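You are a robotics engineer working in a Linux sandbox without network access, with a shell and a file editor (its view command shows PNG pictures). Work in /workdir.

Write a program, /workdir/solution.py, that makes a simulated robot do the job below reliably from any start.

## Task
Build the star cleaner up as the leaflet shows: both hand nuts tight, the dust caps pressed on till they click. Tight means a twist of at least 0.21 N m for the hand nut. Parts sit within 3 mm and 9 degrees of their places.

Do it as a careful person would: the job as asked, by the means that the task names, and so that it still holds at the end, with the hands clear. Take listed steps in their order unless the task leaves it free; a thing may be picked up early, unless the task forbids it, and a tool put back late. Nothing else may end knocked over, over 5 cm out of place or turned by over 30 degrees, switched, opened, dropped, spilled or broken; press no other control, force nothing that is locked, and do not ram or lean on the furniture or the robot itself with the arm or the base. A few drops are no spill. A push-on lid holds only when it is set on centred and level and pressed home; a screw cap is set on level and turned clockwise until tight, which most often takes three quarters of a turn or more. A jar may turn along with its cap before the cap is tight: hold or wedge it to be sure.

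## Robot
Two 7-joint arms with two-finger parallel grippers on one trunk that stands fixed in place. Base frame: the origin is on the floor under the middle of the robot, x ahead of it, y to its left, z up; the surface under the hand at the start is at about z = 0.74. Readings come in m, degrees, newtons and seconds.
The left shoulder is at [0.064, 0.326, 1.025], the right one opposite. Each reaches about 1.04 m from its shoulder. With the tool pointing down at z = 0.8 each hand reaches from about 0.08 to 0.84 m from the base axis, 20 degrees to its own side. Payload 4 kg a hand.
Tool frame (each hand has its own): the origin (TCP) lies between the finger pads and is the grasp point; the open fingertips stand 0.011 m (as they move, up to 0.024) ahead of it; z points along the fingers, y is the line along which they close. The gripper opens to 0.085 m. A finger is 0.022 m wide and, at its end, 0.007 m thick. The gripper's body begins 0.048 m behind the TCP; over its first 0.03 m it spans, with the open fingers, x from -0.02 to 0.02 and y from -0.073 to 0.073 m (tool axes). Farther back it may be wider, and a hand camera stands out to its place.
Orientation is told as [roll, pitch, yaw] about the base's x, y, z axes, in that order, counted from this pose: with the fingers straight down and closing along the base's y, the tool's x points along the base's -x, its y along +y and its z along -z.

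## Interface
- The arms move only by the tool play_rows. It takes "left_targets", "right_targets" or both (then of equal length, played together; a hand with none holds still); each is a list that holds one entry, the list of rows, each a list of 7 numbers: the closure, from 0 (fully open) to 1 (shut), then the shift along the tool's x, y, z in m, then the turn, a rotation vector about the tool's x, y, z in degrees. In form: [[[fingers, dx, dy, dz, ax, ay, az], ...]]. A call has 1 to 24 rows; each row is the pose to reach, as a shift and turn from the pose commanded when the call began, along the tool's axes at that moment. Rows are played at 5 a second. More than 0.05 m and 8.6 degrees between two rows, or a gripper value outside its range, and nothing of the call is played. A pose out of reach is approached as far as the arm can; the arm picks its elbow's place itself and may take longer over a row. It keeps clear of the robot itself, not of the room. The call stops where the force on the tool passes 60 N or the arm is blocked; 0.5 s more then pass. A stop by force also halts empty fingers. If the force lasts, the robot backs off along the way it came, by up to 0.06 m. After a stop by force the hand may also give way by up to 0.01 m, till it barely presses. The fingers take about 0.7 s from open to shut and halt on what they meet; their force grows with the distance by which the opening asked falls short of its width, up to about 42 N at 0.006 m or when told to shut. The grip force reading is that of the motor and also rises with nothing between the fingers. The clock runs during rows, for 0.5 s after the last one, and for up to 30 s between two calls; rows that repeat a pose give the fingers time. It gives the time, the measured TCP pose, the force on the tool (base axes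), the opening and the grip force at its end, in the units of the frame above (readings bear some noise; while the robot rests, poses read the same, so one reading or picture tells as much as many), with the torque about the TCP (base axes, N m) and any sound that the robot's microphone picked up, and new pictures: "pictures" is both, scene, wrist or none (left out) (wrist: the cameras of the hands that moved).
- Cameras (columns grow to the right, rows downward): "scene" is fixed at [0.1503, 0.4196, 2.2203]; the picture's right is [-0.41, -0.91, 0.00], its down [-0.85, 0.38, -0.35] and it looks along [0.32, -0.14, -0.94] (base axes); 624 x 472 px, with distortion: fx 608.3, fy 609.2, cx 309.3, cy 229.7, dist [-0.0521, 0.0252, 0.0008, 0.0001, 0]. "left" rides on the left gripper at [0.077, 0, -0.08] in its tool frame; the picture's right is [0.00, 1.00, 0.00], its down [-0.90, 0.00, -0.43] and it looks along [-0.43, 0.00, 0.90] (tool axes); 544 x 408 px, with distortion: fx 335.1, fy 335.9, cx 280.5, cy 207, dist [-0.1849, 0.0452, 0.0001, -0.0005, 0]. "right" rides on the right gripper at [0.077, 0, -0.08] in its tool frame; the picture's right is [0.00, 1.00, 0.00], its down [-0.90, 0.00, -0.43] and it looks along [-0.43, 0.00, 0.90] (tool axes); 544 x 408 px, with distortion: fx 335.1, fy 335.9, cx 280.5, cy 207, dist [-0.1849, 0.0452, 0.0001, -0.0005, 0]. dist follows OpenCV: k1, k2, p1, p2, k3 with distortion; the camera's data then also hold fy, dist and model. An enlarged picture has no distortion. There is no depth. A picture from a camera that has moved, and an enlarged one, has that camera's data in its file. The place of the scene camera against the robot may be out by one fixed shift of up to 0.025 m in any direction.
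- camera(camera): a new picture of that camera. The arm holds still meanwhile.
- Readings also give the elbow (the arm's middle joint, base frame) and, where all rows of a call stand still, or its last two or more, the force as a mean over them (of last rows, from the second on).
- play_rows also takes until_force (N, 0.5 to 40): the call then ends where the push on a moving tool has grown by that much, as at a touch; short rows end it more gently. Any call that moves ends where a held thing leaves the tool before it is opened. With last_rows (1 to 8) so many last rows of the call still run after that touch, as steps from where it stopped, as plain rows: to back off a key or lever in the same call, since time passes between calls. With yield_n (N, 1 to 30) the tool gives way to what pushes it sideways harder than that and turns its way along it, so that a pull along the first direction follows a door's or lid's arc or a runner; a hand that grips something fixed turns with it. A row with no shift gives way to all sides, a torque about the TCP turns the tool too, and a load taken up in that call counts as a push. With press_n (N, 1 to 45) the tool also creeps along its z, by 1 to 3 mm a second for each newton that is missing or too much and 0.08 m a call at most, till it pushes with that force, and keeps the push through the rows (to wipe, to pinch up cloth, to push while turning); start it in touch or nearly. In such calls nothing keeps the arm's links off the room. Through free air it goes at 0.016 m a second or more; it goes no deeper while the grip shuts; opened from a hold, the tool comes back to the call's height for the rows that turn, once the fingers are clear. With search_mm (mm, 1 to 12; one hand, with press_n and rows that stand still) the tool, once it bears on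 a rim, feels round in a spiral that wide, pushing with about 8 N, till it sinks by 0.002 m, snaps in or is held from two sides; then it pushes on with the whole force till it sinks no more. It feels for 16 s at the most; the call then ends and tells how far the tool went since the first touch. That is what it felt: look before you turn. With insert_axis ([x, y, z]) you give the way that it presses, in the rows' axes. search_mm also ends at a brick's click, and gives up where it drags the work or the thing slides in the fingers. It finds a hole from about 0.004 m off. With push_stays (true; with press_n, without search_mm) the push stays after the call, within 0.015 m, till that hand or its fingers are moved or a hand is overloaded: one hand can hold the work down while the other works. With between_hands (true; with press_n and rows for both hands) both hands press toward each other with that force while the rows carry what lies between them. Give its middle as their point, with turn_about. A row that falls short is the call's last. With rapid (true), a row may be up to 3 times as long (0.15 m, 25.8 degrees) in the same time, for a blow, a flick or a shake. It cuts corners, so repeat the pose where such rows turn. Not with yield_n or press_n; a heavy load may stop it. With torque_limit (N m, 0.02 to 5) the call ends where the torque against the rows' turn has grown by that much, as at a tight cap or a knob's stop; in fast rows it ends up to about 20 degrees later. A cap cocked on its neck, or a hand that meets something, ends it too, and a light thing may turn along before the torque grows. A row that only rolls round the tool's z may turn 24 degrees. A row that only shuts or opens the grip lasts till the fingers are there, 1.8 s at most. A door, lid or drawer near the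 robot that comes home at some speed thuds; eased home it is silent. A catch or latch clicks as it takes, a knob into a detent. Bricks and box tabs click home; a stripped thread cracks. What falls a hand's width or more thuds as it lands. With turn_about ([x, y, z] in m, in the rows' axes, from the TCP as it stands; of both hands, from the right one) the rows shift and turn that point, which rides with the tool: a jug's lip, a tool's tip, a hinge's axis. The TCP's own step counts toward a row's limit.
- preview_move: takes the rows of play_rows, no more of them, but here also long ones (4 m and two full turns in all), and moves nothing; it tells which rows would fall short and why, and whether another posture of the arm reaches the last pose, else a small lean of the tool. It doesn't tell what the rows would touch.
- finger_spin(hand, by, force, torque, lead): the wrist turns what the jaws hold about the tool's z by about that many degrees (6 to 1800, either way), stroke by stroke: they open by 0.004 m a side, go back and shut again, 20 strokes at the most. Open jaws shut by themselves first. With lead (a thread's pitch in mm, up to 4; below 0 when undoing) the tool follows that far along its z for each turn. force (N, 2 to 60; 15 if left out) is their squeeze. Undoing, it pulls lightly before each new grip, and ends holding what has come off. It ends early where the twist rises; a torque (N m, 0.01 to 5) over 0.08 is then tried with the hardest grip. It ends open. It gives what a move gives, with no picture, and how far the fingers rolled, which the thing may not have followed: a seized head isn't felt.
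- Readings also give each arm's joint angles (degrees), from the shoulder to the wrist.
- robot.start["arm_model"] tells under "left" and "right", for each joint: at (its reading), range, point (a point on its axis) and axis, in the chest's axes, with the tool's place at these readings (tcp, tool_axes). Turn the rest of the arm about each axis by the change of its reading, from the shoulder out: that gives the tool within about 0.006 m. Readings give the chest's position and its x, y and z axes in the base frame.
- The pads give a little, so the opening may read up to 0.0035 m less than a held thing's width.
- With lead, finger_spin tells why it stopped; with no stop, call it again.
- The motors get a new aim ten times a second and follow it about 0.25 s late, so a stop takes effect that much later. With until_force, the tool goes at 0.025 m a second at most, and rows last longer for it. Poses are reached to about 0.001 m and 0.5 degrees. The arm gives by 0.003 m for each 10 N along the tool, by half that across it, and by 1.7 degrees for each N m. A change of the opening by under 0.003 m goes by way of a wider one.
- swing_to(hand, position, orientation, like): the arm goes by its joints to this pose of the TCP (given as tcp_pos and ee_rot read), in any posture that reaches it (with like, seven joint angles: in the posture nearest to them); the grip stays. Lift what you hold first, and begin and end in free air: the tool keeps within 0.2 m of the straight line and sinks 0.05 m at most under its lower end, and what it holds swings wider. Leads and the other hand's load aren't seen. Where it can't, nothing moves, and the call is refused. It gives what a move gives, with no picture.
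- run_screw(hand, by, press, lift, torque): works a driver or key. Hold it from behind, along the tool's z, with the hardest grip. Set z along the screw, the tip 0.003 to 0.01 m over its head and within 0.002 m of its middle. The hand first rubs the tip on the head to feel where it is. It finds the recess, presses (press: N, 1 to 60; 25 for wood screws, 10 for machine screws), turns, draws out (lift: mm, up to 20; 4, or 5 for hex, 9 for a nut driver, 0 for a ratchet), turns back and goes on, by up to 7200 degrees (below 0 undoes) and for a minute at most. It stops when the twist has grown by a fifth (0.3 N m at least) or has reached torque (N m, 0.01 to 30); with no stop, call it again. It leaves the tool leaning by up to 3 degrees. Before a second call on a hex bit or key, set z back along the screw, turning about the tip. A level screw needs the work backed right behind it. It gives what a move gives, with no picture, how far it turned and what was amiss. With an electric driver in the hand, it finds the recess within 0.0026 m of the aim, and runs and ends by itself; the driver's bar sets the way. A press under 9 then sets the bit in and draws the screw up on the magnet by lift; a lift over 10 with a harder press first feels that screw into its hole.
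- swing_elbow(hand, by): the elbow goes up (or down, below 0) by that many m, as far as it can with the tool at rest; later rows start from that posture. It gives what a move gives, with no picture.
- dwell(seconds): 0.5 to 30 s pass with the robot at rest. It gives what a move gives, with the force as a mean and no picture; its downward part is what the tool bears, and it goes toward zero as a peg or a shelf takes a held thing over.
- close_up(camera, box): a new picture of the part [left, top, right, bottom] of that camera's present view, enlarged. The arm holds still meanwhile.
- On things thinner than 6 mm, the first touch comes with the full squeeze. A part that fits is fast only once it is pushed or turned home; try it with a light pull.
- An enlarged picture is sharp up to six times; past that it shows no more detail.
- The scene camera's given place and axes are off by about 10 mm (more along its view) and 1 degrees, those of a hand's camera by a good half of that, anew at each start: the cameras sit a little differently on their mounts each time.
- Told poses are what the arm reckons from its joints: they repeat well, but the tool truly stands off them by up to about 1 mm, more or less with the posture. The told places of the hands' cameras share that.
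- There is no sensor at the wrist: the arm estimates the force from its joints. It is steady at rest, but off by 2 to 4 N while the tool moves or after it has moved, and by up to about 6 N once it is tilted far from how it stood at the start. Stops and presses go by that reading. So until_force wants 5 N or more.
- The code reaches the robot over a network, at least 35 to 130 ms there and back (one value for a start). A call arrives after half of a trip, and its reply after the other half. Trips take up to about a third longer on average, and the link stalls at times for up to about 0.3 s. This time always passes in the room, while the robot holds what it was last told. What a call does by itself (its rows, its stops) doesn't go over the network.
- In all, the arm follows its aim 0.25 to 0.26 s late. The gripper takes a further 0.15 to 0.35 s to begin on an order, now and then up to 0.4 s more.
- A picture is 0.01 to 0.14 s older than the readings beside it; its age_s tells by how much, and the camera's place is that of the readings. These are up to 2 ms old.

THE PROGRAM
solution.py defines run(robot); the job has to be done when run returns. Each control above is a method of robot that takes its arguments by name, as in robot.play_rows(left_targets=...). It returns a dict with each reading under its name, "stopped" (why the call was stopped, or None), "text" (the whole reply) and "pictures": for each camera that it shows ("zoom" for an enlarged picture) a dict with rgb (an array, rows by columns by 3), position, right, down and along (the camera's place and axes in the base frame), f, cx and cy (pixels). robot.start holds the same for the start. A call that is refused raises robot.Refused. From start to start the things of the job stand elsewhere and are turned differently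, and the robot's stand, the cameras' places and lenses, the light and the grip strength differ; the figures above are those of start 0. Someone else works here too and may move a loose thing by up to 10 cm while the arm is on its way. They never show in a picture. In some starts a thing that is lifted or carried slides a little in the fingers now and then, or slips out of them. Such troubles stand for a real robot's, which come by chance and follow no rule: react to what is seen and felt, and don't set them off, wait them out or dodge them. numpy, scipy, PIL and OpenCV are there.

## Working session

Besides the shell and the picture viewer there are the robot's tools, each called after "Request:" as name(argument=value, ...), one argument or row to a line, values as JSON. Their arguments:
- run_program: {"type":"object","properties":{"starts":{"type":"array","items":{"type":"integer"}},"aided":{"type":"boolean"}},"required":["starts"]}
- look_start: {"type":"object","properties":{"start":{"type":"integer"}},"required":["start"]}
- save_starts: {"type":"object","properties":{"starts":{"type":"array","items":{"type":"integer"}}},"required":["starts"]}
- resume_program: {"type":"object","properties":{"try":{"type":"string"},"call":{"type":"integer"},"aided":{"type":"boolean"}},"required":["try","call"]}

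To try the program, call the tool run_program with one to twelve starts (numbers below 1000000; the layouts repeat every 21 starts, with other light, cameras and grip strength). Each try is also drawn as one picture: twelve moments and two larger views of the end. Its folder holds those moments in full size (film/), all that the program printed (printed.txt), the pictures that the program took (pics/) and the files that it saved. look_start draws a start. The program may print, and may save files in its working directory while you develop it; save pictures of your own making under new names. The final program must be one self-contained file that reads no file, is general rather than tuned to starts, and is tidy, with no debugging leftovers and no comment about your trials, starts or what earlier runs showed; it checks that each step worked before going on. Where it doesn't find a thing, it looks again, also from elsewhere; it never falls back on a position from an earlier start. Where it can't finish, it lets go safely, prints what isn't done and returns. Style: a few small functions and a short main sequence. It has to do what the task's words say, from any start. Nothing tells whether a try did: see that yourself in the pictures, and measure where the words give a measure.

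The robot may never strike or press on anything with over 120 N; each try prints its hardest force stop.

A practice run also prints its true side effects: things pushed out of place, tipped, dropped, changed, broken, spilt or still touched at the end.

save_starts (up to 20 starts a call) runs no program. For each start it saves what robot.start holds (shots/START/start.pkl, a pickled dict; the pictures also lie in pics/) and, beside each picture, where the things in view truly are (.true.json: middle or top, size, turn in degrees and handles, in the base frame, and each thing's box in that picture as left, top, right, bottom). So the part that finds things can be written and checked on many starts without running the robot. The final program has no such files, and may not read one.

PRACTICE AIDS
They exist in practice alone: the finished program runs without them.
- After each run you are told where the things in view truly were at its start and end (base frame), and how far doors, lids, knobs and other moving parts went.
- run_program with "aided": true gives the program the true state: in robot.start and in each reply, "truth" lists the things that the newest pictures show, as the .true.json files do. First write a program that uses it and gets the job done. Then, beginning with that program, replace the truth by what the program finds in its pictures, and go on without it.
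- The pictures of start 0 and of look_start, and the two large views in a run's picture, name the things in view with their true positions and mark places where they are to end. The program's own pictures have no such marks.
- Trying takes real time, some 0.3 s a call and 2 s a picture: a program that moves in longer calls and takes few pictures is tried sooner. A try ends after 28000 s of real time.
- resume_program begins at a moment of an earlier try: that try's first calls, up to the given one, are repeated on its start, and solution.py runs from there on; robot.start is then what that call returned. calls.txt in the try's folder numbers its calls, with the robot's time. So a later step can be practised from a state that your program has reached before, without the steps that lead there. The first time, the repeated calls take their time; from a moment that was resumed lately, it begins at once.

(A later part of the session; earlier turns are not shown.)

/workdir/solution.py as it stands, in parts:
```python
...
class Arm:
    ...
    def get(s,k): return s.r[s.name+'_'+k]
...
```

```bash
mkdir -p /workdir/src; cd /workdir; cat > src/a_arm.py <<'EOF'
"""Build the star cleaner: wheels and spacers on the shafts, bridge bar, hand nuts, dust caps.

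Lengths are in m and angles in degrees.  A place is (x, y, z of the foot, yaw) in the base frame.
"""
from dataclasses import dataclass

import cv2
import numpy as np
from scipy.ndimage import maximum_filter
from scipy.optimize import least_squares
from scipy.spatial.transform import Rotation

TABLE = 0.740
UP = np.array([0.0, 0.0, 1.0])
TOOL_DOWN = np.diag([-1.0, 1.0, -1.0])
HAND_LENGTH = 0.31          # from the wrist's centre to the TCP
ARM_REACH = 0.730           # from the shoulder to the wrist's centre, with the elbow still a little bent
FULL_WIDTH = 0.0855


class Unfinished(Exception):
    """A step could not be done."""


def turn(yaw):
    return Rotation.from_euler("z", yaw, degrees=True).as_matrix()


def tool_axes(angles):
    return Rotation.from_euler("xyz", angles, degrees=True).as_matrix() @ TOOL_DOWN


def tool_angles(axes):
    return Rotation.from_matrix(axes @ TOOL_DOWN).as_euler("xyz", degrees=True)


def rotation_vector(matrix):
    return Rotation.from_matrix(matrix).as_rotvec(degrees=True)


def wrap(angle, period=360):
    return (angle + period / 2) % period - period / 2


def fingertip(width):
    """How far the fingertips stand ahead of the TCP at this opening."""
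    return np.sqrt(0.05715 ** 2 - (width / 2 - 0.0052) ** 2) - 0.0323


def hand_balls(width):
    """The hand as balls (x, y, z, radius) in the tool frame."""
    half, tip = width / 2, fingertip(width)
    finger = [(x, half + 0.004, tip - 0.004, 0.004) for x in (-0.007, 0.007)] + [
        (0, half + 0.003, tip - 0.022, 0.012), (0, half + 0.016, tip - 0.052, 0.016),
        (0, 0.052, -0.068, 0.018), (0, 0.025, -0.068, 0.02), (0.05, 0.028, -0.15, 0.028)]
    body = [(0, 0, -0.068, 0.02), (0.077, 0, -0.088, 0.02), (0.05, 0, -0.11, 0.022), (-0.04, 0, -0.095, 0.02),
            (0, 0, -0.112, 0.04)] + [(0, 0, z, 0.047) for z in (-0.16, -0.21, -0.26, -0.31)]
    return np.array(finger + [(x, -y, z, r) for x, y, z, r in finger] + body)


class Arm:
    """One arm.  It keeps track of the commanded pose, which the rows of a call refer to."""

    def __init__(self, robot, name, side):
        self.robot, self.name, self.side = robot, name, side
        self.shoulder = np.array([0.06, 0.33 * side, 1.025])
        self.home = np.array([0.36, 0.40 * side, 1.08])
        self.camera_error = np.zeros(6)
        self.width = FULL_WIDTH
        self.reply = robot.start
        self.position, self.axes = self.measured()

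    def reading(self, name):
        return self.reply[f"{self.name}_{name}"]

    def measured(self):
        return np.array(self.reading("tcp_pos")), tool_axes(self.reading("ee_rot"))

    def call(self, control, **arguments):
        """Use a control after which the commanded pose is only known from the readings."""
        self.reply = getattr(self.robot, control)(**arguments)
        self.position, self.axes = self.measured()
        return self.reply["text"]

    def easy_yaw(self, position):
        """The yaw at which the last joint is in the middle of its range."""
        return 180 + np.degrees(np.arctan2(position[1] - self.shoulder[1], position[0] - self.shoulder[0]))

    def shortfall(self, position, axes):
        """The turn (a rotation vector) by which the tool has to lean for the arm to reach this pose."""
        back, inward = -axes[:, 2], self.shoulder - position
        span = np.linalg.norm(inward)
        allowed = np.arccos(np.clip((HAND_LENGTH ** 2 + span ** 2 - ARM_REACH ** 2) / (2 * HAND_LENGTH * span), -1, 1))
        axis = np.cross(back, inward)
        return axis / np.linalg.norm(axis) * np.degrees(max(0, np.arccos(back @ inward / span) - allowed))

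    def reaches(self, position, axes, slack=0.0):
        return np.linalg.norm(self.shortfall(position, axes)) <= slack

    def path(self, start, goal, step=0.04):
        """Poses on the straight way between two (position, axes), leaning the tool where the arm is too short."""
        ends = []
        for position, axes in (start, goal):
            roll, pitch, yaw = tool_angles(axes)
            ends.append(np.r_[position, roll, pitch, self.easy_yaw(position) + wrap(yaw - self.easy_yaw(position))])
        way = ends[1] - ends[0]
        count = int(max(np.linalg.norm(way[:3]) / step, np.linalg.norm(way[3:]) / 7.5)) + 1
        while True:
            poses = []
            for pose in np.linspace(*ends, count + 1):
                axes = tool_axes(pose[3:])
                lean = Rotation.from_rotvec(self.shortfall(pose[:3], axes), degrees=True)
                poses.append((pose[:3], lean.as_matrix() @ axes))
            if all(np.linalg.norm(rotation_vector(a[1].T @ b[1])) < 7.6 for a, b in zip(poses, poses[1:])):
                return poses[1:]
            count += 1

    def play(self, poses, **options):
        """Play the poses; returns whether the last one was reached."""
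        for first in range(0, len(poses), 20):
            batch = poses[first:first + 20]
            rows = [[1 - self.width / FULL_WIDTH, *(self.axes.T @ (position - self.position)),
                     *rotation_vector(self.axes.T @ axes)] for position, axes in batch]
            self.reply = self.robot.play_rows(**{f"{self.name}_targets": [np.array(rows).tolist()]}, **options)
            (position, axes), (told_position, told_axes) = batch[-1], self.measured()
            miss, twist = told_position - position, rotation_vector(told_axes @ axes.T)
            arrived = not self.reply["stopped"] and np.linalg.norm(miss) < 0.004 and np.linalg.norm(twist) < 2
            trust = min(0.25 + 2 * np.linalg.norm(position - self.position), 0.8) if arrived else 1
            self.position = position + trust * miss
            twist *= 0.3 if np.linalg.norm(twist) < 1 else 1
            self.axes = Rotation.from_rotvec(twist, degrees=True).as_matrix() @ axes
            if not arrived:
                return False
        return True

    def move(self, position, axes=None, step=0.04, **options):
        poses = self.path((self.position, self.axes), (position, self.axes if axes is None else axes), step)
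        return self.play(poses + poses[-1:], **options)

    def grip(self, width):
        self.width = width
        self.play([(self.position, self.axes)] * 2)

    def unfold(self):
        """Swing home in the elbow-up posture from which every later pose is reached without meeting a joint's end."""
        heading = self.easy_yaw(self.home) - 180
        self.call("swing_to", hand=self.name, position=self.home.tolist(), orientation=[0, 0, wrap(180 + heading)],
                  like=[-self.side * heading, 10, 0, 90, 0, 80, 0])

    def look(self, box=None):
        reply = self.robot.close_up(camera=self.name, box=box) if box else self.robot.camera(camera=self.name)
        return View(self, reply["pictures"]["zoom" if box else self.name])


class View:
    """A picture of a hand's camera, and the way from points in the room to its pixels."""

    def __init__(self, arm, picture):
        self.arm, self.picture = arm, picture
        self.rgb = picture["rgb"].astype(np.float32) + 4
        self.tool = arm.measured()
        self.width = arm.reading("opening")

    def camera(self, error=None):
        error = self.arm.camera_error if error is None else error
        axes = Rotation.from_matrix([self.picture[key] for key in ("right", "down", "along")]).as_matrix()
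        return self.picture["position"] + error[:3] @ axes, Rotation.from_rotvec(-error[3:]).as_matrix() @ axes

    def project(self, points, error=None):
        origin, axes = self.camera(error)
        local = (points - origin) @ axes.T
        x, y = (np.clip(local[..., k] / np.maximum(local[..., 2], 1e-3), -1.5, 1.5) for k in (0, 1))
        k1, k2, p1, p2, k3 = self.picture.get("dist", np.zeros(5))
        r = x * x + y * y
        gain = 1 + r * (k1 + r * (k2 + r * k3))
        fx, fy = self.picture["f"], self.picture.get("fy", self.picture["f"])
        return np.stack([self.picture["cx"] - 0.5 + fx * (x * gain + 2 * p1 * x * y + p2 * (r + 2 * x * x)),
                         self.picture["cy"] - 0.5 + fy * (y * gain + 2 * p2 * x * y + p1 * (r + 2 * y * y))], -1)

    def sample(self, image, points):
        """The image's values where a 2D array of points shows; zero outside the picture."""
        return cv2.remap(image, self.project(points).astype(np.float32), None, cv2.INTER_LINEAR)
EOF
cat > dev/rec.py <<'EOF'


import pickle, time
SHOTS = []
_look = Arm.look
def _rec(self, box=None):
    v = _look(self, box)
    SHOTS.append(dict(arm=self.name, picture=v.picture, tool=v.tool, width=v.width, error=self.camera_error.copy(), t=self.reply['t'], box=box))
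    pickle.dump(SHOTS[-1], open('view%03d.pkl' % (len(SHOTS) - 1), 'wb'))
    return v
Arm.look = _rec
EOF
cat src/a_arm.py dev/rec.py > solution.py; cat >> solution.py <<'EOF'
def run(robot):
    arms=[Arm(robot,'left',1),Arm(robot,'right',-1)]
    for a in arms:
        a.unfold(); print(a.reading('joint angles'))
    def view(a,x,y,lean=25,z=1.15):
        p=np.array([x,y,z]); R=tool_axes([0,lean,a.easy_yaw(p)]); ok=a.move(p-R@[0.077,0,-0.08],R)
        print(a.name,x,round(y,3),ok,a.reading('tcp_pos'),a.reading('ee_rot'),a.reading('joint angles'),a.reply['t'])
        return a.look()
    G=[]
    for a in arms:
        v=view(a,0.45,0.2*a.side); a.move(a.home,tool_axes([0,0,a.easy_yaw(a.home)]))
        X,Y=np.meshgrid(np.arange(0.3,0.95,0.002),np.arange(-0.8,0.8,0.002),indexing='ij')
        o=v.sample(v.rgb/np.median(v.rgb[:250].reshape(-1,3),0).astype('f4'),np.stack([X,Y,0*X+0.78],-1))
        m=(o[...,1]>1.3*o[...,0])&(o[...,1]>1.05*o[...,2])&(o[...,1]>0.3)&(abs(X-0.67)<0.08)
        G.append((m.sum(),np.median(Y[m]) if m.any() else 0))
    print(G)
    yb={0:0.08,1:-0.02,2:-0.01,3:-0.066,4:0.06,5:0.28,6:-0.13,7:-0.08,8:-0.017,9:-0.078,10:-0.073}
    import json
    yb=min(G,key=lambda g:abs(g[0]-5500))[1]
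    for a in arms:
        ys=[yb+d for d in (-0.36,-0.12,0.12,0.36) if (yb+d)*a.side>0]
        for x,yy in ((0.38,ys),(0.70,ys[::-1])):
            for y in yy: view(a,x,y)
        rings=[t['centre'] for t in robot.camera(camera='scene')['truth'] if t['name']=='spacer ring' and t['centre'][0]<0.6] or [[0.5,0.1*a.side,0]]
        c=min(rings,key=lambda c:np.hypot(c[0]-0.45,c[1]-0.2*a.side))
        a.move(np.array([c[0],c[1],1.0]),tool_axes([0,0,a.easy_yaw(c)]))
        for d,z in ((-90,0.95),(-90,0.83),(0,0.88),(90,0.83),(90,0.95)):
            ok=a.move(np.array([c[0],c[1],z]),tool_axes([0,0,a.easy_yaw(c)+d])); a.look(); print('cal',ok,a.reading('joint angles'))
        a.move(a.position+[0,0,0.03])
        for dy in (-0.1,-0.033,0.033,0.1):
            R=tool_axes([0,0,180-90*a.side]); p=np.array([0.6745,yb+dy,0.95])
            if a.reaches(p-[0,0,0.04],R):
                ok=a.move(p-R@[0.077,0,0],R); a.look([180,0,380,150]); print('pin',dy,ok,a.reading('joint angles'))
        a.look()
        a.move(a.home,tool_axes([0,0,a.easy_yaw(a.home)]))
    for a in arms:
        R=tool_axes([0,0,180-90*a.side])
        for z in (0.95,0.92,0.9):
            ok=a.move(np.array([0.6745,0,z+0.1]),R) if 0 else None
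    print(a.reply['t'])
EOF
```

```text
(no output)
```

Request:
run_program(
  starts=[0,1,2,3,4,5,6,7,8,9,10],
  aided=true,
)

```text
start 0: the program ran to its end; ended at 91 s after 63 calls; force stops 0; side effects: none; picture: runs/014_start0/film.png
truly, at the start (base frame, m): orange star wheel middle [0.463, 0.073, 0.747], turned 159.0 degrees; spacer ring middle [0.635, -0.112, 0.747], turned 141.0 degrees; blue star wheel middle [0.704, -0.299, 0.747], turned 157.0 degrees; spacer ring middle [0.496, 0.249, 0.747], turned 98.0 degrees; orange star wheel middle [0.628, 0.305, 0.747], turned 17.0 degrees; spacer ring middle [0.412, 0.192, 0.747], turned 22.0 degrees; blue star wheel middle [0.741, -0.084, 0.747], turned 23.0 degrees; spacer ring middle [0.575, 0.024, 0.747], turned -41.0 degrees; orange star wheel middle [0.566, 0.496, 0.747], turned 8.0 degrees; spacer ring middle [0.738, -0.189, 0.747], turned -17.0 degrees; blue star wheel middle [0.57, -0.341, 0.747], turned -158.0 degrees; spacer ring middle [0.527, -0.031, 0.747], turned 83.0 degrees; bridge bar middle [0.797, 0.485, 0.746], turned -89.0 degrees; hand nut middle [0.748, 0.024, 0.749], turned -96.0 degrees; dust cap middle [0.676, -0.192, 0.749], turned -104.0 degrees; hand nut middle [0.593, -0.216, 0.749], turned 67.0 degrees
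truly, at the end (base frame, m): orange star wheel middle [0.463, 0.073, 0.747], turned 159.0 degrees; spacer ring middle [0.635, -0.112, 0.747], turned 141.0 degrees; blue star wheel middle [0.704, -0.299, 0.747], turned 157.0 degrees; spacer ring middle [0.496, 0.249, 0.747], turned 98.0 degrees; orange star wheel middle [0.628, 0.305, 0.747], turned 17.0 degrees; spacer ring middle [0.412, 0.192, 0.747], turned 22.0 degrees; blue star wheel middle [0.741, -0.084, 0.747], turned 23.0 degrees; spacer ring middle [0.575, 0.024, 0.747], turned -41.0 degrees; orange star wheel middle [0.566, 0.496, 0.747], turned 8.0 degrees; spacer ring middle [0.738, -0.189, 0.747], turned -17.0 degrees; blue star wheel middle [0.57, -0.341, 0.747], turned -158.0 degrees; spacer ring middle [0.527, -0.031, 0.747], turned 83.0 degrees; bridge bar middle [0.797, 0.485, 0.746], turned -89.0 degrees; hand nut middle [0.748, 0.024, 0.749], turned -96.0 degrees; dust cap middle [0.676, -0.192, 0.749], turned -104.0 degrees; hand nut middle [0.593, -0.216, 0.749], turned 67.0 degrees
[-1.3, -0.6, 12.1, 100.8, 0.0, 79.7, 0.1]
[-9.5, -0.3, 3.8, 100.6, 0.1, 79.7, 0.2]
left 0.45 0.2 True [0.4148, 0.2113, 1.0449] [-0.1, 24.8, 161.4] [13.4, -6.4, -4.3, 118.3, -1.1, 43.3, 1.5] 17.4
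right 0.45 -0.2 True [0.4156, -0.2111, 1.0451] [0.0, 24.9, -161.4] [-1.2, -6.3, -17.1, 117.8, -4.0, 43.4, 4.6] 21.4
[(np.int64(2686), np.float64(0.11600000000000077)), (np.int64(952), np.float64(-0.00699999999999934))]
left 0.38 0.236 True [0.3457, 0.2465, 1.0446] [-0.1, 25.1, 163.2] [11.4, -18.2, -2.7, 126.6, -2.6, 46.6, 3.9] 25.4
left 0.38 0.476 True [0.347, 0.4617, 1.0453] [-0.2, 24.9, -155.6] [-9.1, -16.0, 11.3, 125.1, 6.8, 45.9, -7.4] 27.4
left 0.7 0.476 True [0.6652, 0.4681, 1.0448] [0.0, 25.1, -167.4] [-7.5, 26.0, 8.8, 78.4, -6.0, 50.9, 4.7] 29.8
left 0.7 0.236 True [0.665, 0.2405, 1.0456] [-0.1, 25.1, 171.5] [9.5, 24.7, 1.9, 80.2, -1.2, 50.0, 1.1] 31.9
cal True [7.3, 16.9, -17.7, 106.4, 6.1, 57.6, 83.9]
cal True [10.4, 29.1, -14.7, 116.4, 12.1, 36.0, 78.2]
cal True [28.7, 22.0, 10.0, 113.9, -5.5, 44.4, 5.6]
cal True [43.4, 30.1, 30.7, 117.5, -24.3, 38.8, -65.5]
cal True [50.1, 17.5, 37.4, 108.0, -12.5, 58.7, -76.1]
pin -0.1 True [20.9, 54.9, -0.1, 36.6, 0.1, 88.5, 69.0]
pin -0.033 True [15.9, 50.3, 1.8, 45.7, -1.5, 83.9, 75.2]
pin 0.033 True [9.9, 47.9, 1.3, 50.8, -1.1, 81.2, 81.0]
pin 0.1 True [3.6, 46.6, 0.8, 53.3, -0.7, 80.0, 87.0]
right 0.38 -0.244 True [0.3452, -0.2532, 1.0453] [0.1, 25.3, -165.0] [-2.2, -19.0, -10.9, 126.6, -8.3, 47.1, 10.5] 63.1
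right 0.38 -0.004 True [0.3542, -0.0295, 1.0457] [-0.1, 25.1, -134.5] [10.9, 0.9, -34.5, 111.6, 0.5, 42.6, -0.1] 65.2
right 0.7 -0.004 True [0.6681, -0.0199, 1.0445] [0.0, 25.1, -152.9] [15.9, 36.7, -22.2, 62.9, 17.5, 57.8, -10.1] 67.8
right 0.7 -0.244 True [0.6643, -0.249, 1.0452] [-0.2, 24.9, -172.4] [-3.7, 26.0, -17.5, 79.8, 11.1, 50.7, -8.0] 70.0
cal True [30.6, 37.6, -3.8, 70.9, 2.6, 71.5, -91.7]
cal True [30.8, 45.3, -3.0, 80.3, 2.4, 54.5, -91.5]
cal True [18.2, 44.4, -26.8, 76.6, 20.7, 63.6, -15.0]
cal True [9.3, 54.1, -46.0, 79.1, 40.4, 63.7, 61.4]
cal True [8.7, 46.7, -50.8, 69.7, 35.0, 78.7, 66.0]
90.8

start 1: the program ran to its end; ended at 92 s after 65 calls; force stops 0; side effects: none; picture: runs/014_start1/film.png
truly, at the start (base frame, m): orange star wheel middle [0.442, 0.197, 0.747], turned -92.0 degrees; spacer ring middle [0.553, 0.089, 0.747], turned -42.0 degrees; blue star wheel middle [0.421, -0.107, 0.747], turned -66.0 degrees; spacer ring middle [0.787, -0.047, 0.747], turned -108.0 degrees; orange star wheel middle [0.608, 0.192, 0.747], turned -51.0 degrees; spacer ring middle [0.518, -0.075, 0.747], turned -161.0 degrees; blue star wheel middle [0.571, -0.226, 0.747], turned -56.0 degrees; spacer ring middle [0.573, 0.028, 0.747], turned 55.0 degrees; orange star wheel middle [0.636, 0.327, 0.747], turned 67.0 degrees; spacer ring middle [0.409, 0.04, 0.747], turned -34.0 degrees; blue star wheel middle [0.7, -0.307, 0.747], turned -11.0 degrees; spacer ring middle [0.453, -0.274, 0.747], turned 53.0 degrees; bridge bar middle [0.882, 0.324, 0.746], turned 109.0 degrees; hand nut middle [0.768, -0.168, 0.749], turned -58.0 degrees; dust cap middle [0.792, -0.346, 0.749], turned 20.0 degrees; hand nut middle [0.519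, -0.367, 0.749], turned -99.0 degrees
truly, at the end (base frame, m): orange star wheel middle [0.442, 0.197, 0.747], turned -92.0 degrees; spacer ring middle [0.553, 0.089, 0.747], turned -42.0 degrees; blue star wheel middle [0.421, -0.107, 0.747], turned -66.0 degrees; spacer ring middle [0.787, -0.047, 0.747], turned -108.0 degrees; orange star wheel middle [0.608, 0.192, 0.747], turned -51.0 degrees; spacer ring middle [0.518, -0.075, 0.747], turned -161.0 degrees; blue star wheel middle [0.571, -0.226, 0.747], turned -56.0 degrees; spacer ring middle [0.573, 0.028, 0.747], turned 55.0 degrees; orange star wheel middle [0.636, 0.327, 0.747], turned 67.0 degrees; spacer ring middle [0.409, 0.04, 0.747], turned -34.0 degrees; blue star wheel middle [0.7, -0.307, 0.747], turned -11.0 degrees; spacer ring middle [0.453, -0.274, 0.747], turned 53.0 degrees; bridge bar middle [0.882, 0.324, 0.746], turned 109.0 degrees; hand nut middle [0.768, -0.168, 0.749], turned -58.0 degrees; dust cap middle [0.792, -0.346, 0.749], turned 20.0 degrees; hand nut middle [0.519, -0.367, 0.749], turned -99.0 degrees
[-23.8, 0.2, -10.6, 100.0, 0.2, 79.9, 0.2]
[-26.6, 0.1, -13.2, 100.1, 0.1, 79.7, 0.2]
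left 0.45 0.2 True [0.4171, 0.2118, 1.0451] [0.2, 25.2, 161.8] [-9.0, -6.4, -23.5, 117.8, -6.1, 43.1, 6.9] 18.2
right 0.45 -0.2 True [0.415, -0.2108, 1.0448] [-0.1, 24.8, -161.5] [-11.5, -6.5, -26.1, 117.6, -6.3, 43.6, 7.0] 22.2
[(np.int64(2182), np.float64(0.032000000000000695)), (np.int64(1460), np.float64(-0.0819999999999994))]
left 0.38 0.152 True [0.3493, 0.1693, 1.0451] [0.1, 24.8, 151.0] [-4.6, -14.0, -24.7, 122.5, -13.0, 46.2, 15.3] 26.5
left 0.38 0.392 True [0.3445, 0.3853, 1.0453] [0.0, 24.9, -168.8] [-23.6, -19.5, -7.8, 126.9, -6.1, 47.8, 7.7] 28.7
left 0.7 0.392 True [0.6641, 0.3887, 1.0449] [0.1, 24.8, -174.4] [-14.5, 25.2, -13.6, 80.4, 8.6, 50.4, -6.2] 31.1
left 0.7 0.152 True [0.6657, 0.161, 1.0453] [0.1, 25.1, 164.6] [3.0, 28.8, -20.6, 75.8, 14.2, 52.4, -9.9] 33.3
cal True [4.6, 43.6, -43.2, 71.2, 29.3, 76.0, 69.6]
cal True [5.6, 51.0, -38.6, 80.6, 34.1, 60.3, 65.3]
cal True [15.8, 42.1, -18.2, 78.3, 13.8, 61.3, -10.3]
cal True [29.3, 44.5, 6.1, 81.9, -5.5, 53.8, -85.5]
cal True [29.0, 36.5, 5.7, 72.7, -3.7, 70.9, -87.0]
pin -0.033 True [16.7, 58.2, -23.1, 32.4, 19.4, 91.6, 61.3]
pin 0.033 True [9.3, 53.5, -23.7, 42.6, 18.8, 86.6, 65.0]
pin 0.1 True [1.6, 51.0, -25.9, 48.7, 19.9, 83.8, 69.2]
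right 0.38 -0.328 True [0.3441, -0.3285, 1.0445] [0.2, 24.9, -179.6] [-20.9, -20.9, -12.8, 127.4, -10.5, 48.6, 13.6] 62.2
right 0.38 -0.088 True [0.3516, -0.1094, 1.0448] [-0.2, 25.0, -143.0] [-4.9, -8.9, -34.8, 118.7, -11.4, 44.1, 12.9] 64.2
right 0.7 -0.088 True [0.6671, -0.1011, 1.0452] [0.1, 24.9, -159.3] [5.4, 32.8, -27.5, 70.9, 20.4, 55.3, -13.2] 66.8
right 0.7 -0.328 True [0.6635, -0.3285, 1.0449] [-0.1, 25.0, -179.9] [-15.1, 25.9, -23.5, 81.1, 15.0, 50.6, -10.9] 69.0
cal True [0.8, 18.5, -9.5, 103.5, 3.6, 58.4, -93.6]
cal True [1.8, 30.2, -8.6, 113.0, 7.2, 37.5, -96.8]
cal True [-17.6, 28.7, -35.5, 109.5, 21.8, 48.3, -21.1]
cal True [-27.9, 42.9, -54.8, 112.0, 46.3, 50.3, 46.3]
cal True [-35.8, 33.2, -66.5, 102.4, 33.2, 66.9, 57.0]
pin -0.1 True [2.5, 58.4, -49.9, 42.3, 40.6, 91.2, 56.4]
pin -0.033 True [11.8, 61.7, -47.7, 32.1, 40.7, 95.1, 54.8]
92.1

start 2: the program ran to its end; ended at 94 s after 65 calls; force stops 0; side effects: none; picture: runs/014_start2/film.png
truly, at the start (base frame, m): orange star wheel middle [0.538, 0.097, 0.747], turned 0.0 degrees; spacer ring middle [0.536, -0.014, 0.747], turned -36.0 degrees; blue star wheel middle [0.509, -0.286, 0.747], turned 99.0 degrees; spacer ring middle [0.413, -0.011, 0.747], turned 123.0 degrees; orange star wheel middle [0.384, 0.079, 0.747], turned 103.0 degrees; spacer ring middle [0.368, 0.217, 0.747], turned -37.0 degrees; blue star wheel middle [0.634, -0.22, 0.747], turned -4.0 degrees; spacer ring middle [0.408, -0.115, 0.747], turned -137.0 degrees; orange star wheel middle [0.549, 0.264, 0.747], turned 1.0 degrees; spacer ring middle [0.728, -0.214, 0.747], turned 141.0 degrees; blue star wheel middle [0.65, -0.499, 0.747], turned 163.0 degrees; spacer ring middle [0.782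, 0.023, 0.747], turned -72.0 degrees; bridge bar middle [0.789, 0.374, 0.746], turned -114.0 degrees; hand nut middle [0.863, -0.325, 0.749], turned -48.0 degrees; dust cap middle [0.776, -0.504, 0.749], turned 114.0 degrees; hand nut middle [0.628, -0.311, 0.749], turned -140.0 degrees
truly, at the end (base frame, m): orange star wheel middle [0.538, 0.097, 0.747], turned 0.0 degrees; spacer ring middle [0.536, -0.014, 0.747], turned -36.0 degrees; blue star wheel middle [0.509, -0.286, 0.747], turned 99.0 degrees; spacer ring middle [0.413, -0.011, 0.747], turned 123.0 degrees; orange star wheel middle [0.384, 0.079, 0.747], turned 103.0 degrees; spacer ring middle [0.368, 0.217, 0.747], turned -37.0 degrees; blue star wheel middle [0.634, -0.22, 0.747], turned -4.0 degrees; spacer ring middle [0.408, -0.115, 0.747], turned -137.0 degrees; orange star wheel middle [0.549, 0.264, 0.747], turned 1.0 degrees; spacer ring middle [0.728, -0.214, 0.747], turned 141.0 degrees; blue star wheel middle [0.65, -0.499, 0.747], turned 163.0 degrees; spacer ring middle [0.782, 0.023, 0.747], turned -72.0 degrees; bridge bar middle [0.789, 0.374, 0.746], turned -114.0 degrees; hand nut middle [0.863, -0.325, 0.749], turned -48.0 degrees; dust cap middle [0.776, -0.504, 0.749], turned 114.0 degrees; hand nut middle [0.628, -0.311, 0.749], turned -140.0 degrees
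[-15.8, 0.0, -2.2, 100.4, -0.1, 79.8, 0.4]
[-24.8, 0.1, -11.3, 100.2, -0.2, 79.7, 0.4]
left 0.45 0.2 True [0.4161, 0.211, 1.0453] [-0.1, 25.0, 161.5] [-0.8, -6.3, -16.7, 117.8, -3.9, 43.3, 4.4] 18.4
right 0.45 -0.2 True [0.4154, -0.2122, 1.0439] [0.2, 24.8, -161.4] [-9.7, -6.4, -24.5, 117.8, -5.6, 43.4, 6.5] 22.5
[(np.int64(1754), np.float64(0.044000000000000705)), (np.int64(1524), np.float64(-0.0799999999999994))]
left 0.38 0.164 True [0.3479, 0.1805, 1.0445] [-0.2, 25.0, 152.5] [4.1, -14.4, -17.0, 123.6, -9.1, 45.5, 10.8] 26.7
left 0.38 0.404 True [0.3447, 0.3968, 1.0452] [0.0, 24.9, -167.0] [-16.2, -19.0, -1.5, 126.9, -1.7, 47.2, 2.5] 28.7
left 0.7 0.404 True [0.6651, 0.3994, 1.0448] [-0.2, 24.8, -173.6] [-10.1, 24.8, -5.4, 80.3, 3.5, 50.2, -2.4] 31.1
left 0.7 0.164 True [0.6644, 0.173, 1.0451] [0.2, 25.2, 165.8] [7.5, 27.1, -11.2, 77.2, 7.5, 51.0, -5.5] 33.3
cal True [-3.8, 11.7, -27.8, 114.5, 6.6, 55.4, 82.8]
cal True [3.0, 25.6, -22.1, 125.2, 17.7, 32.2, 71.9]
cal True [19.1, 17.1, -0.9, 121.9, 0.3, 41.2, -0.2]
cal True [35.8, 24.2, 20.7, 126.2, -15.7, 32.0, -73.3]
cal True [42.2, 9.6, 25.7, 116.1, -5.1, 55.1, -83.7]
pin -0.033 True [19.5, 55.5, -6.7, 35.6, 5.5, 89.0, 66.5]
pin 0.033 True [13.3, 51.1, -7.3, 44.8, 5.6, 84.3, 71.5]
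pin 0.1 True [7.0, 48.5, -7.7, 50.1, 5.7, 81.7, 77.0]
right 0.38 -0.316 True [0.3443, -0.3178, 1.0453] [0.3, 24.7, -177.5] [-18.1, -20.6, -12.6, 127.1, -9.9, 48.8, 12.6] 63.1
right 0.38 -0.076 True [0.3515, -0.0972, 1.0447] [0.0, 24.8, -141.5] [-2.7, -7.4, -35.5, 117.6, -9.2, 43.9, 10.3] 65.3
right 0.7 -0.076 True [0.6672, -0.0898, 1.0451] [-0.1, 24.9, -158.3] [6.9, 33.2, -26.5, 69.9, 19.5, 55.6, -12.3] 67.7
right 0.7 -0.316 True [0.6634, -0.318, 1.0445] [0.0, 25.3, -178.6] [-13.8, 25.6, -22.7, 81.5, 14.4, 50.0, -10.3] 69.9
cal True [20.5, 20.3, -14.5, 101.2, 5.5, 59.0, -95.4]
cal True [22.5, 31.5, -12.5, 110.9, 10.1, 38.6, -99.5]
cal True [4.4, 31.4, -39.5, 106.8, 25.7, 50.9, -24.5]
cal True [-5.5, 46.0, -58.5, 109.8, 49.6, 53.9, 43.9]
cal True [-11.9, 36.8, -69.6, 100.2, 36.8, 69.7, 53.8]
pin -0.1 True [3.5, 59.4, -51.6, 40.9, 42.2, 92.0, 55.8]
pin -0.033 True [13.4, 62.8, -49.0, 29.7, 42.4, 96.3, 54.3]
93.5

start 3: the program ran to its end; ended at 98 s after 65 calls; force stops 0; side effects: none; picture: runs/014_start3/film.png
truly, at the start (base frame, m): orange star wheel middle [0.49, 0.161, 0.747], turned -18.0 degrees; spacer ring middle [0.567, -0.18, 0.747], turned 56.0 degrees; blue star wheel middle [0.581, -0.419, 0.747], turned 66.0 degrees; spacer ring middle [0.706, 0.104, 0.747], turned 136.0 degrees; orange star wheel middle [0.451, 0.005, 0.747], turned -82.0 degrees; spacer ring middle [0.773, -0.08, 0.747], turned 25.0 degrees; blue star wheel middle [0.333, -0.269, 0.747], turned -110.0 degrees; spacer ring middle [0.397, -0.146, 0.747], turned -116.0 degrees; orange star wheel middle [0.605, 0.328, 0.747], turned 172.0 degrees; spacer ring middle [0.549, -0.12, 0.747], turned 17.0 degrees; blue star wheel middle [0.718, -0.352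, 0.747], turned 36.0 degrees; spacer ring middle [0.538, 0.052, 0.747], turned -52.0 degrees; bridge bar middle [0.792, 0.253, 0.746], turned -50.0 degrees; hand nut middle [0.592, -0.064, 0.749], turned 135.0 degrees; dust cap middle [0.687, -0.482, 0.749], turned 66.0 degrees; hand nut middle [0.794, -0.492, 0.749], turned -170.0 degrees
truly, at the end (base frame, m): orange star wheel middle [0.49, 0.161, 0.747], turned -18.0 degrees; spacer ring middle [0.567, -0.18, 0.747], turned 56.0 degrees; blue star wheel middle [0.581, -0.419, 0.747], turned 66.0 degrees; spacer ring middle [0.706, 0.104, 0.747], turned 136.0 degrees; orange star wheel middle [0.451, 0.005, 0.747], turned -82.0 degrees; spacer ring middle [0.773, -0.08, 0.747], turned 25.0 degrees; blue star wheel middle [0.333, -0.269, 0.747], turned -110.0 degrees; spacer ring middle [0.397, -0.146, 0.747], turned -116.0 degrees; orange star wheel middle [0.605, 0.328, 0.747], turned 172.0 degrees; spacer ring middle [0.549, -0.12, 0.747], turned 17.0 degrees; blue star wheel middle [0.718, -0.352, 0.747], turned 36.0 degrees; spacer ring middle [0.538, 0.052, 0.747], turned -52.0 degrees; bridge bar middle [0.792, 0.253, 0.746], turned -50.0 degrees; hand nut middle [0.592, -0.064, 0.749], turned 135.0 degrees; dust cap middle [0.687, -0.482, 0.749], turned 66.0 degrees; hand nut middle [0.794, -0.492, 0.749], turned -170.0 degrees
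[-13.2, -0.1, 0.1, 100.4, 0.1, 79.8, 0.2]
[-23.9, 0.2, -10.5, 100.0, 0.0, 79.9, 0.5]
left 0.45 0.2 True [0.4157, 0.2103, 1.0454] [0.0, 25.1, 161.6] [1.6, -6.3, -14.8, 118.0, -3.4, 43.1, 3.6] 17.9
right 0.45 -0.2 True [0.4163, -0.2106, 1.0449] [0.0, 24.8, -162.0] [-8.8, -6.2, -24.0, 117.5, -5.2, 43.5, 5.4] 22.0
[(np.int64(805), np.float64(0.024000000000000687)), (np.int64(3091), np.float64(-0.10799999999999943))]
left 0.38 0.012 True [0.3544, 0.0375, 1.0452] [-0.2, 25.1, 135.4] [15.2, -0.2, -29.2, 112.6, 0.0, 42.5, 0.2] 27.1
left 0.38 0.252 True [0.3454, 0.2607, 1.0451] [0.2, 25.2, 166.1] [2.4, -19.0, -6.5, 126.9, -6.1, 47.0, 8.2] 29.2
left 0.7 0.252 True [0.6653, 0.2574, 1.0439] [0.0, 24.8, 173.3] [2.1, 25.1, -7.3, 80.2, 4.8, 50.1, -3.6] 31.8
left 0.7 0.012 True [0.6677, 0.0285, 1.045] [0.0, 24.8, 153.8] [20.4, 35.1, -11.6, 63.7, 9.1, 57.1, -5.6] 34.6
cal True [13.3, 41.2, -32.8, 70.7, 21.9, 73.9, 74.5]
cal True [14.3, 48.9, -29.5, 79.8, 26.1, 58.1, 71.2]
cal True [25.7, 41.7, -7.7, 77.2, 5.8, 61.5, -4.1]
cal True [38.4, 45.3, 15.2, 81.1, -13.3, 55.3, -79.7]
cal True [38.9, 37.5, 16.8, 71.8, -10.9, 72.1, -81.8]
pin 0.1 True [19.8, 58.0, -13.2, 31.0, 11.4, 91.8, 63.3]
right 0.38 -0.468 True [0.3469, -0.4537, 1.0452] [0.0, 25.0, 156.5] [-29.2, -15.8, -3.9, 125.0, -2.5, 45.8, 3.1] 63.5
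right 0.38 -0.228 True [0.3461, -0.2388, 1.0439] [0.4, 25.0, -162.2] [-7.8, -18.5, -16.8, 126.0, -11.6, 47.3, 14.4] 65.6
right 0.7 -0.228 True [0.6649, -0.2336, 1.0452] [-0.2, 25.0, -170.9] [-3.2, 26.4, -19.1, 79.3, 12.2, 50.9, -8.6] 68.1
right 0.7 -0.468 True [0.6642, -0.4605, 1.0455] [-0.2, 25.2, 167.9] [-19.8, 26.3, -11.6, 78.5, 7.2, 50.6, -4.9] 70.2
cal True [19.2, 17.1, -11.9, 105.7, 4.2, 57.7, -94.4]
cal True [20.6, 29.2, -10.9, 115.5, 9.2, 36.3, -99.1]
cal True [0.3, 28.4, -38.7, 111.2, 23.1, 48.5, -22.6]
cal True [-8.9, 42.5, -56.4, 114.6, 47.6, 49.7, 44.3]
cal True [-17.8, 32.9, -69.5, 104.7, 33.8, 66.5, 55.5]
pin -0.1 True [-14.0, 55.7, -52.9, 51.5, 41.0, 87.9, 65.5]
pin -0.033 True [-6.5, 56.2, -51.4, 48.6, 40.4, 88.8, 60.7]
pin 0.033 True [1.5, 57.9, -49.6, 43.4, 40.0, 90.6, 57.0]
pin 0.1 True [10.4, 61.5, -49.5, 33.6, 42.0, 94.7, 54.7]
98.2

start 4: the program ran to its end; ended at 91 s after 65 calls; force stops 0; side effects: none; picture: runs/014_start4/film.png
truly, at the start (base frame, m): orange star wheel middle [0.506, 0.405, 0.747], turned -103.0 degrees; spacer ring middle [0.517, 0.096, 0.747], turned 129.0 degrees; blue star wheel middle [0.448, -0.116, 0.747], turned 27.0 degrees; spacer ring middle [0.587, 0.207, 0.747], turned -24.0 degrees; orange star wheel middle [0.897, 0.374, 0.747], turned -64.0 degrees; spacer ring middle [0.614, 0.277, 0.747], turned 101.0 degrees; blue star wheel middle [0.602, -0.155, 0.747], turned 99.0 degrees; spacer ring middle [0.722, 0.254, 0.747], turned -129.0 degrees; orange star wheel middle [0.484, 0.195, 0.747], turned -174.0 degrees; spacer ring middle [0.415, 0.039, 0.747], turned -92.0 degrees; blue star wheel middle [0.597, -0.285, 0.747], turned 18.0 degrees; spacer ring middle [0.546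, -0.039, 0.747], turned -139.0 degrees; bridge bar middle [0.717, 0.404, 0.746], turned -114.0 degrees; hand nut middle [0.494, -0.239, 0.749], turned -97.0 degrees; dust cap middle [0.853, -0.205, 0.749], turned -77.0 degrees; hand nut middle [0.857, -0.305, 0.749], turned 164.0 degrees
truly, at the end (base frame, m): orange star wheel middle [0.506, 0.405, 0.747], turned -103.0 degrees; spacer ring middle [0.513, 0.023, 0.747], turned 138.0 degrees; blue star wheel middle [0.448, -0.116, 0.747], turned 27.0 degrees; spacer ring middle [0.587, 0.207, 0.747], turned -24.0 degrees; orange star wheel middle [0.897, 0.374, 0.747], turned -64.0 degrees; spacer ring middle [0.614, 0.277, 0.747], turned 101.0 degrees; blue star wheel middle [0.602, -0.155, 0.747], turned 99.0 degrees; spacer ring middle [0.722, 0.254, 0.747], turned -129.0 degrees; orange star wheel middle [0.484, 0.195, 0.747], turned -174.0 degrees; spacer ring middle [0.415, 0.039, 0.747], turned -92.0 degrees; blue star wheel middle [0.597, -0.285, 0.747], turned 18.0 degrees; spacer ring middle [0.546, -0.039, 0.747], turned -139.0 degrees; bridge bar middle [0.717, 0.404, 0.746], turned -114.0 degrees; hand nut middle [0.494, -0.239, 0.749], turned -97.0 degrees; hand nut middle [0.857, -0.305, 0.749], turned 164.0 degrees; dust cap middle [0.734, -0.269, 0.749], turned -98.0 degrees
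[-26.3, 0.3, -13.1, 100.0, 0.3, 79.9, 0.1]
[-3.2, -0.5, 10.3, 100.8, -0.1, 79.7, 0.4]
left 0.45 0.2 True [0.4164, 0.2106, 1.0459] [0.1, 25.2, 161.7] [-11.3, -6.6, -25.8, 117.7, -6.4, 43.2, 7.0] 17.6
right 0.45 -0.2 True [0.4157, -0.2112, 1.0449] [0.2, 24.9, -161.6] [11.6, -6.3, -6.0, 118.2, -1.1, 43.2, 1.2] 21.6
[(np.int64(2966), np.float64(0.11000000000000076)), (np.int64(586), np.float64(-0.009999999999999343))]
left 0.38 0.23 True [0.3454, 0.2406, 1.0454] [-0.1, 24.8, 162.6] [-12.2, -19.0, -19.0, 125.7, -13.9, 48.4, 17.3] 25.6
left 0.38 0.47 True [0.3469, 0.4563, 1.0437] [0.1, 25.1, -156.4] [-31.2, -15.7, -4.8, 125.2, -3.6, 45.4, 4.6] 27.7
left 0.7 0.47 True [0.6648, 0.4621, 1.0457] [0.0, 25.0, -167.5] [-21.5, 26.8, -14.5, 78.0, 9.8, 51.2, -7.1] 30.1
left 0.7 0.23 True [0.6648, 0.2354, 1.0455] [-0.1, 25.1, 171.2] [-3.5, 26.4, -19.7, 79.4, 13.2, 50.9, -9.7] 32.1
cal True [1.3, 40.4, -47.3, 79.4, 29.9, 73.1, 66.8]
cal True [3.5, 48.4, -41.5, 88.7, 36.2, 57.1, 61.4]
cal True [14.2, 38.6, -21.1, 86.3, 15.1, 57.7, -12.0]
cal True [29.5, 40.7, 4.4, 89.8, -4.0, 49.8, -86.6]
cal True [29.1, 31.9, 3.7, 80.9, -2.2, 67.2, -88.1]
pin -0.1 True [14.8, 57.6, -25.4, 34.3, 21.0, 90.8, 61.1]
pin -0.033 True [7.4, 53.1, -25.9, 44.0, 20.4, 86.0, 65.0]
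pin 0.033 True [-0.3, 50.9, -28.1, 49.6, 21.5, 83.5, 69.1]
pin 0.1 True [-6.9, 49.6, -28.1, 52.1, 21.2, 82.3, 74.9]
right 0.38 -0.25 True [0.3457, -0.259, 1.0448] [0.1, 25.0, -166.0] [8.7, -18.7, -3.2, 126.8, -2.5, 46.9, 3.4] 62.8
right 0.38 -0.01 True [0.354, -0.0347, 1.0435] [0.1, 25.0, -134.9] [22.0, 0.1, -22.8, 112.7, 0.1, 42.3, 0.2] 64.9
right 0.7 -0.01 True [0.6684, -0.0276, 1.0442] [0.3, 24.9, -153.5] [20.7, 35.2, -11.2, 63.7, 9.0, 56.9, -5.3] 67.3
right 0.7 -0.25 True [0.6645, -0.2534, 1.0454] [0.1, 25.1, -172.6] [2.9, 24.8, -6.5, 80.5, 4.1, 49.8, -2.8] 69.3
cal True [35.2, 39.2, 8.7, 67.8, -5.7, 73.5, -86.1]
cal True [35.1, 46.6, 8.0, 77.3, -7.0, 56.7, -84.9]
cal True [23.2, 43.9, -14.5, 74.0, 11.3, 63.4, -7.7]
cal True [12.5, 52.1, -36.1, 76.5, 32.0, 61.4, 67.6]
cal True [12.3, 44.5, -39.0, 67.1, 27.0, 76.9, 72.0]
pin -0.1 True [16.5, 59.7, -29.1, 30.6, 24.8, 93.0, 59.2]
91.5

start 5: the program ran to its end; ended at 96 s after 63 calls; force stops 0; side effects: none; picture: runs/014_start5/film.png
truly, at the start (base frame, m): orange star wheel middle [0.511, 0.49, 0.747], turned 89.0 degrees; spacer ring middle [0.505, 0.252, 0.747], turned -102.0 degrees; blue star wheel middle [0.41, 0.048, 0.747], turned -158.0 degrees; spacer ring middle [0.438, 0.377, 0.747], turned 51.0 degrees; orange star wheel middle [0.68, 0.462, 0.747], turned -73.0 degrees; spacer ring middle [0.597, -0.066, 0.747], turned -121.0 degrees; blue star wheel middle [0.544, 0.138, 0.747], turned -74.0 degrees; spacer ring middle [0.564, 0.251, 0.747], turned -22.0 degrees; orange star wheel middle [0.58, 0.699, 0.747], turned 55.0 degrees; spacer ring middle [0.765, 0.309, 0.747], turned 142.0 degrees; blue star wheel middle [0.637, -0.187, 0.747], turned -21.0 degrees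; spacer ring middle [0.544, 0.405, 0.747], turned -60.0 degrees; bridge bar middle [0.788, 0.627, 0.746], turned -3.0 degrees; hand nut middle [0.687, 0.008, 0.749], turned -124.0 degrees; dust cap middle [0.761, -0.116, 0.749], turned -50.0 degrees; hand nut middle [0.76, 0.147, 0.749], turned -171.0 degrees
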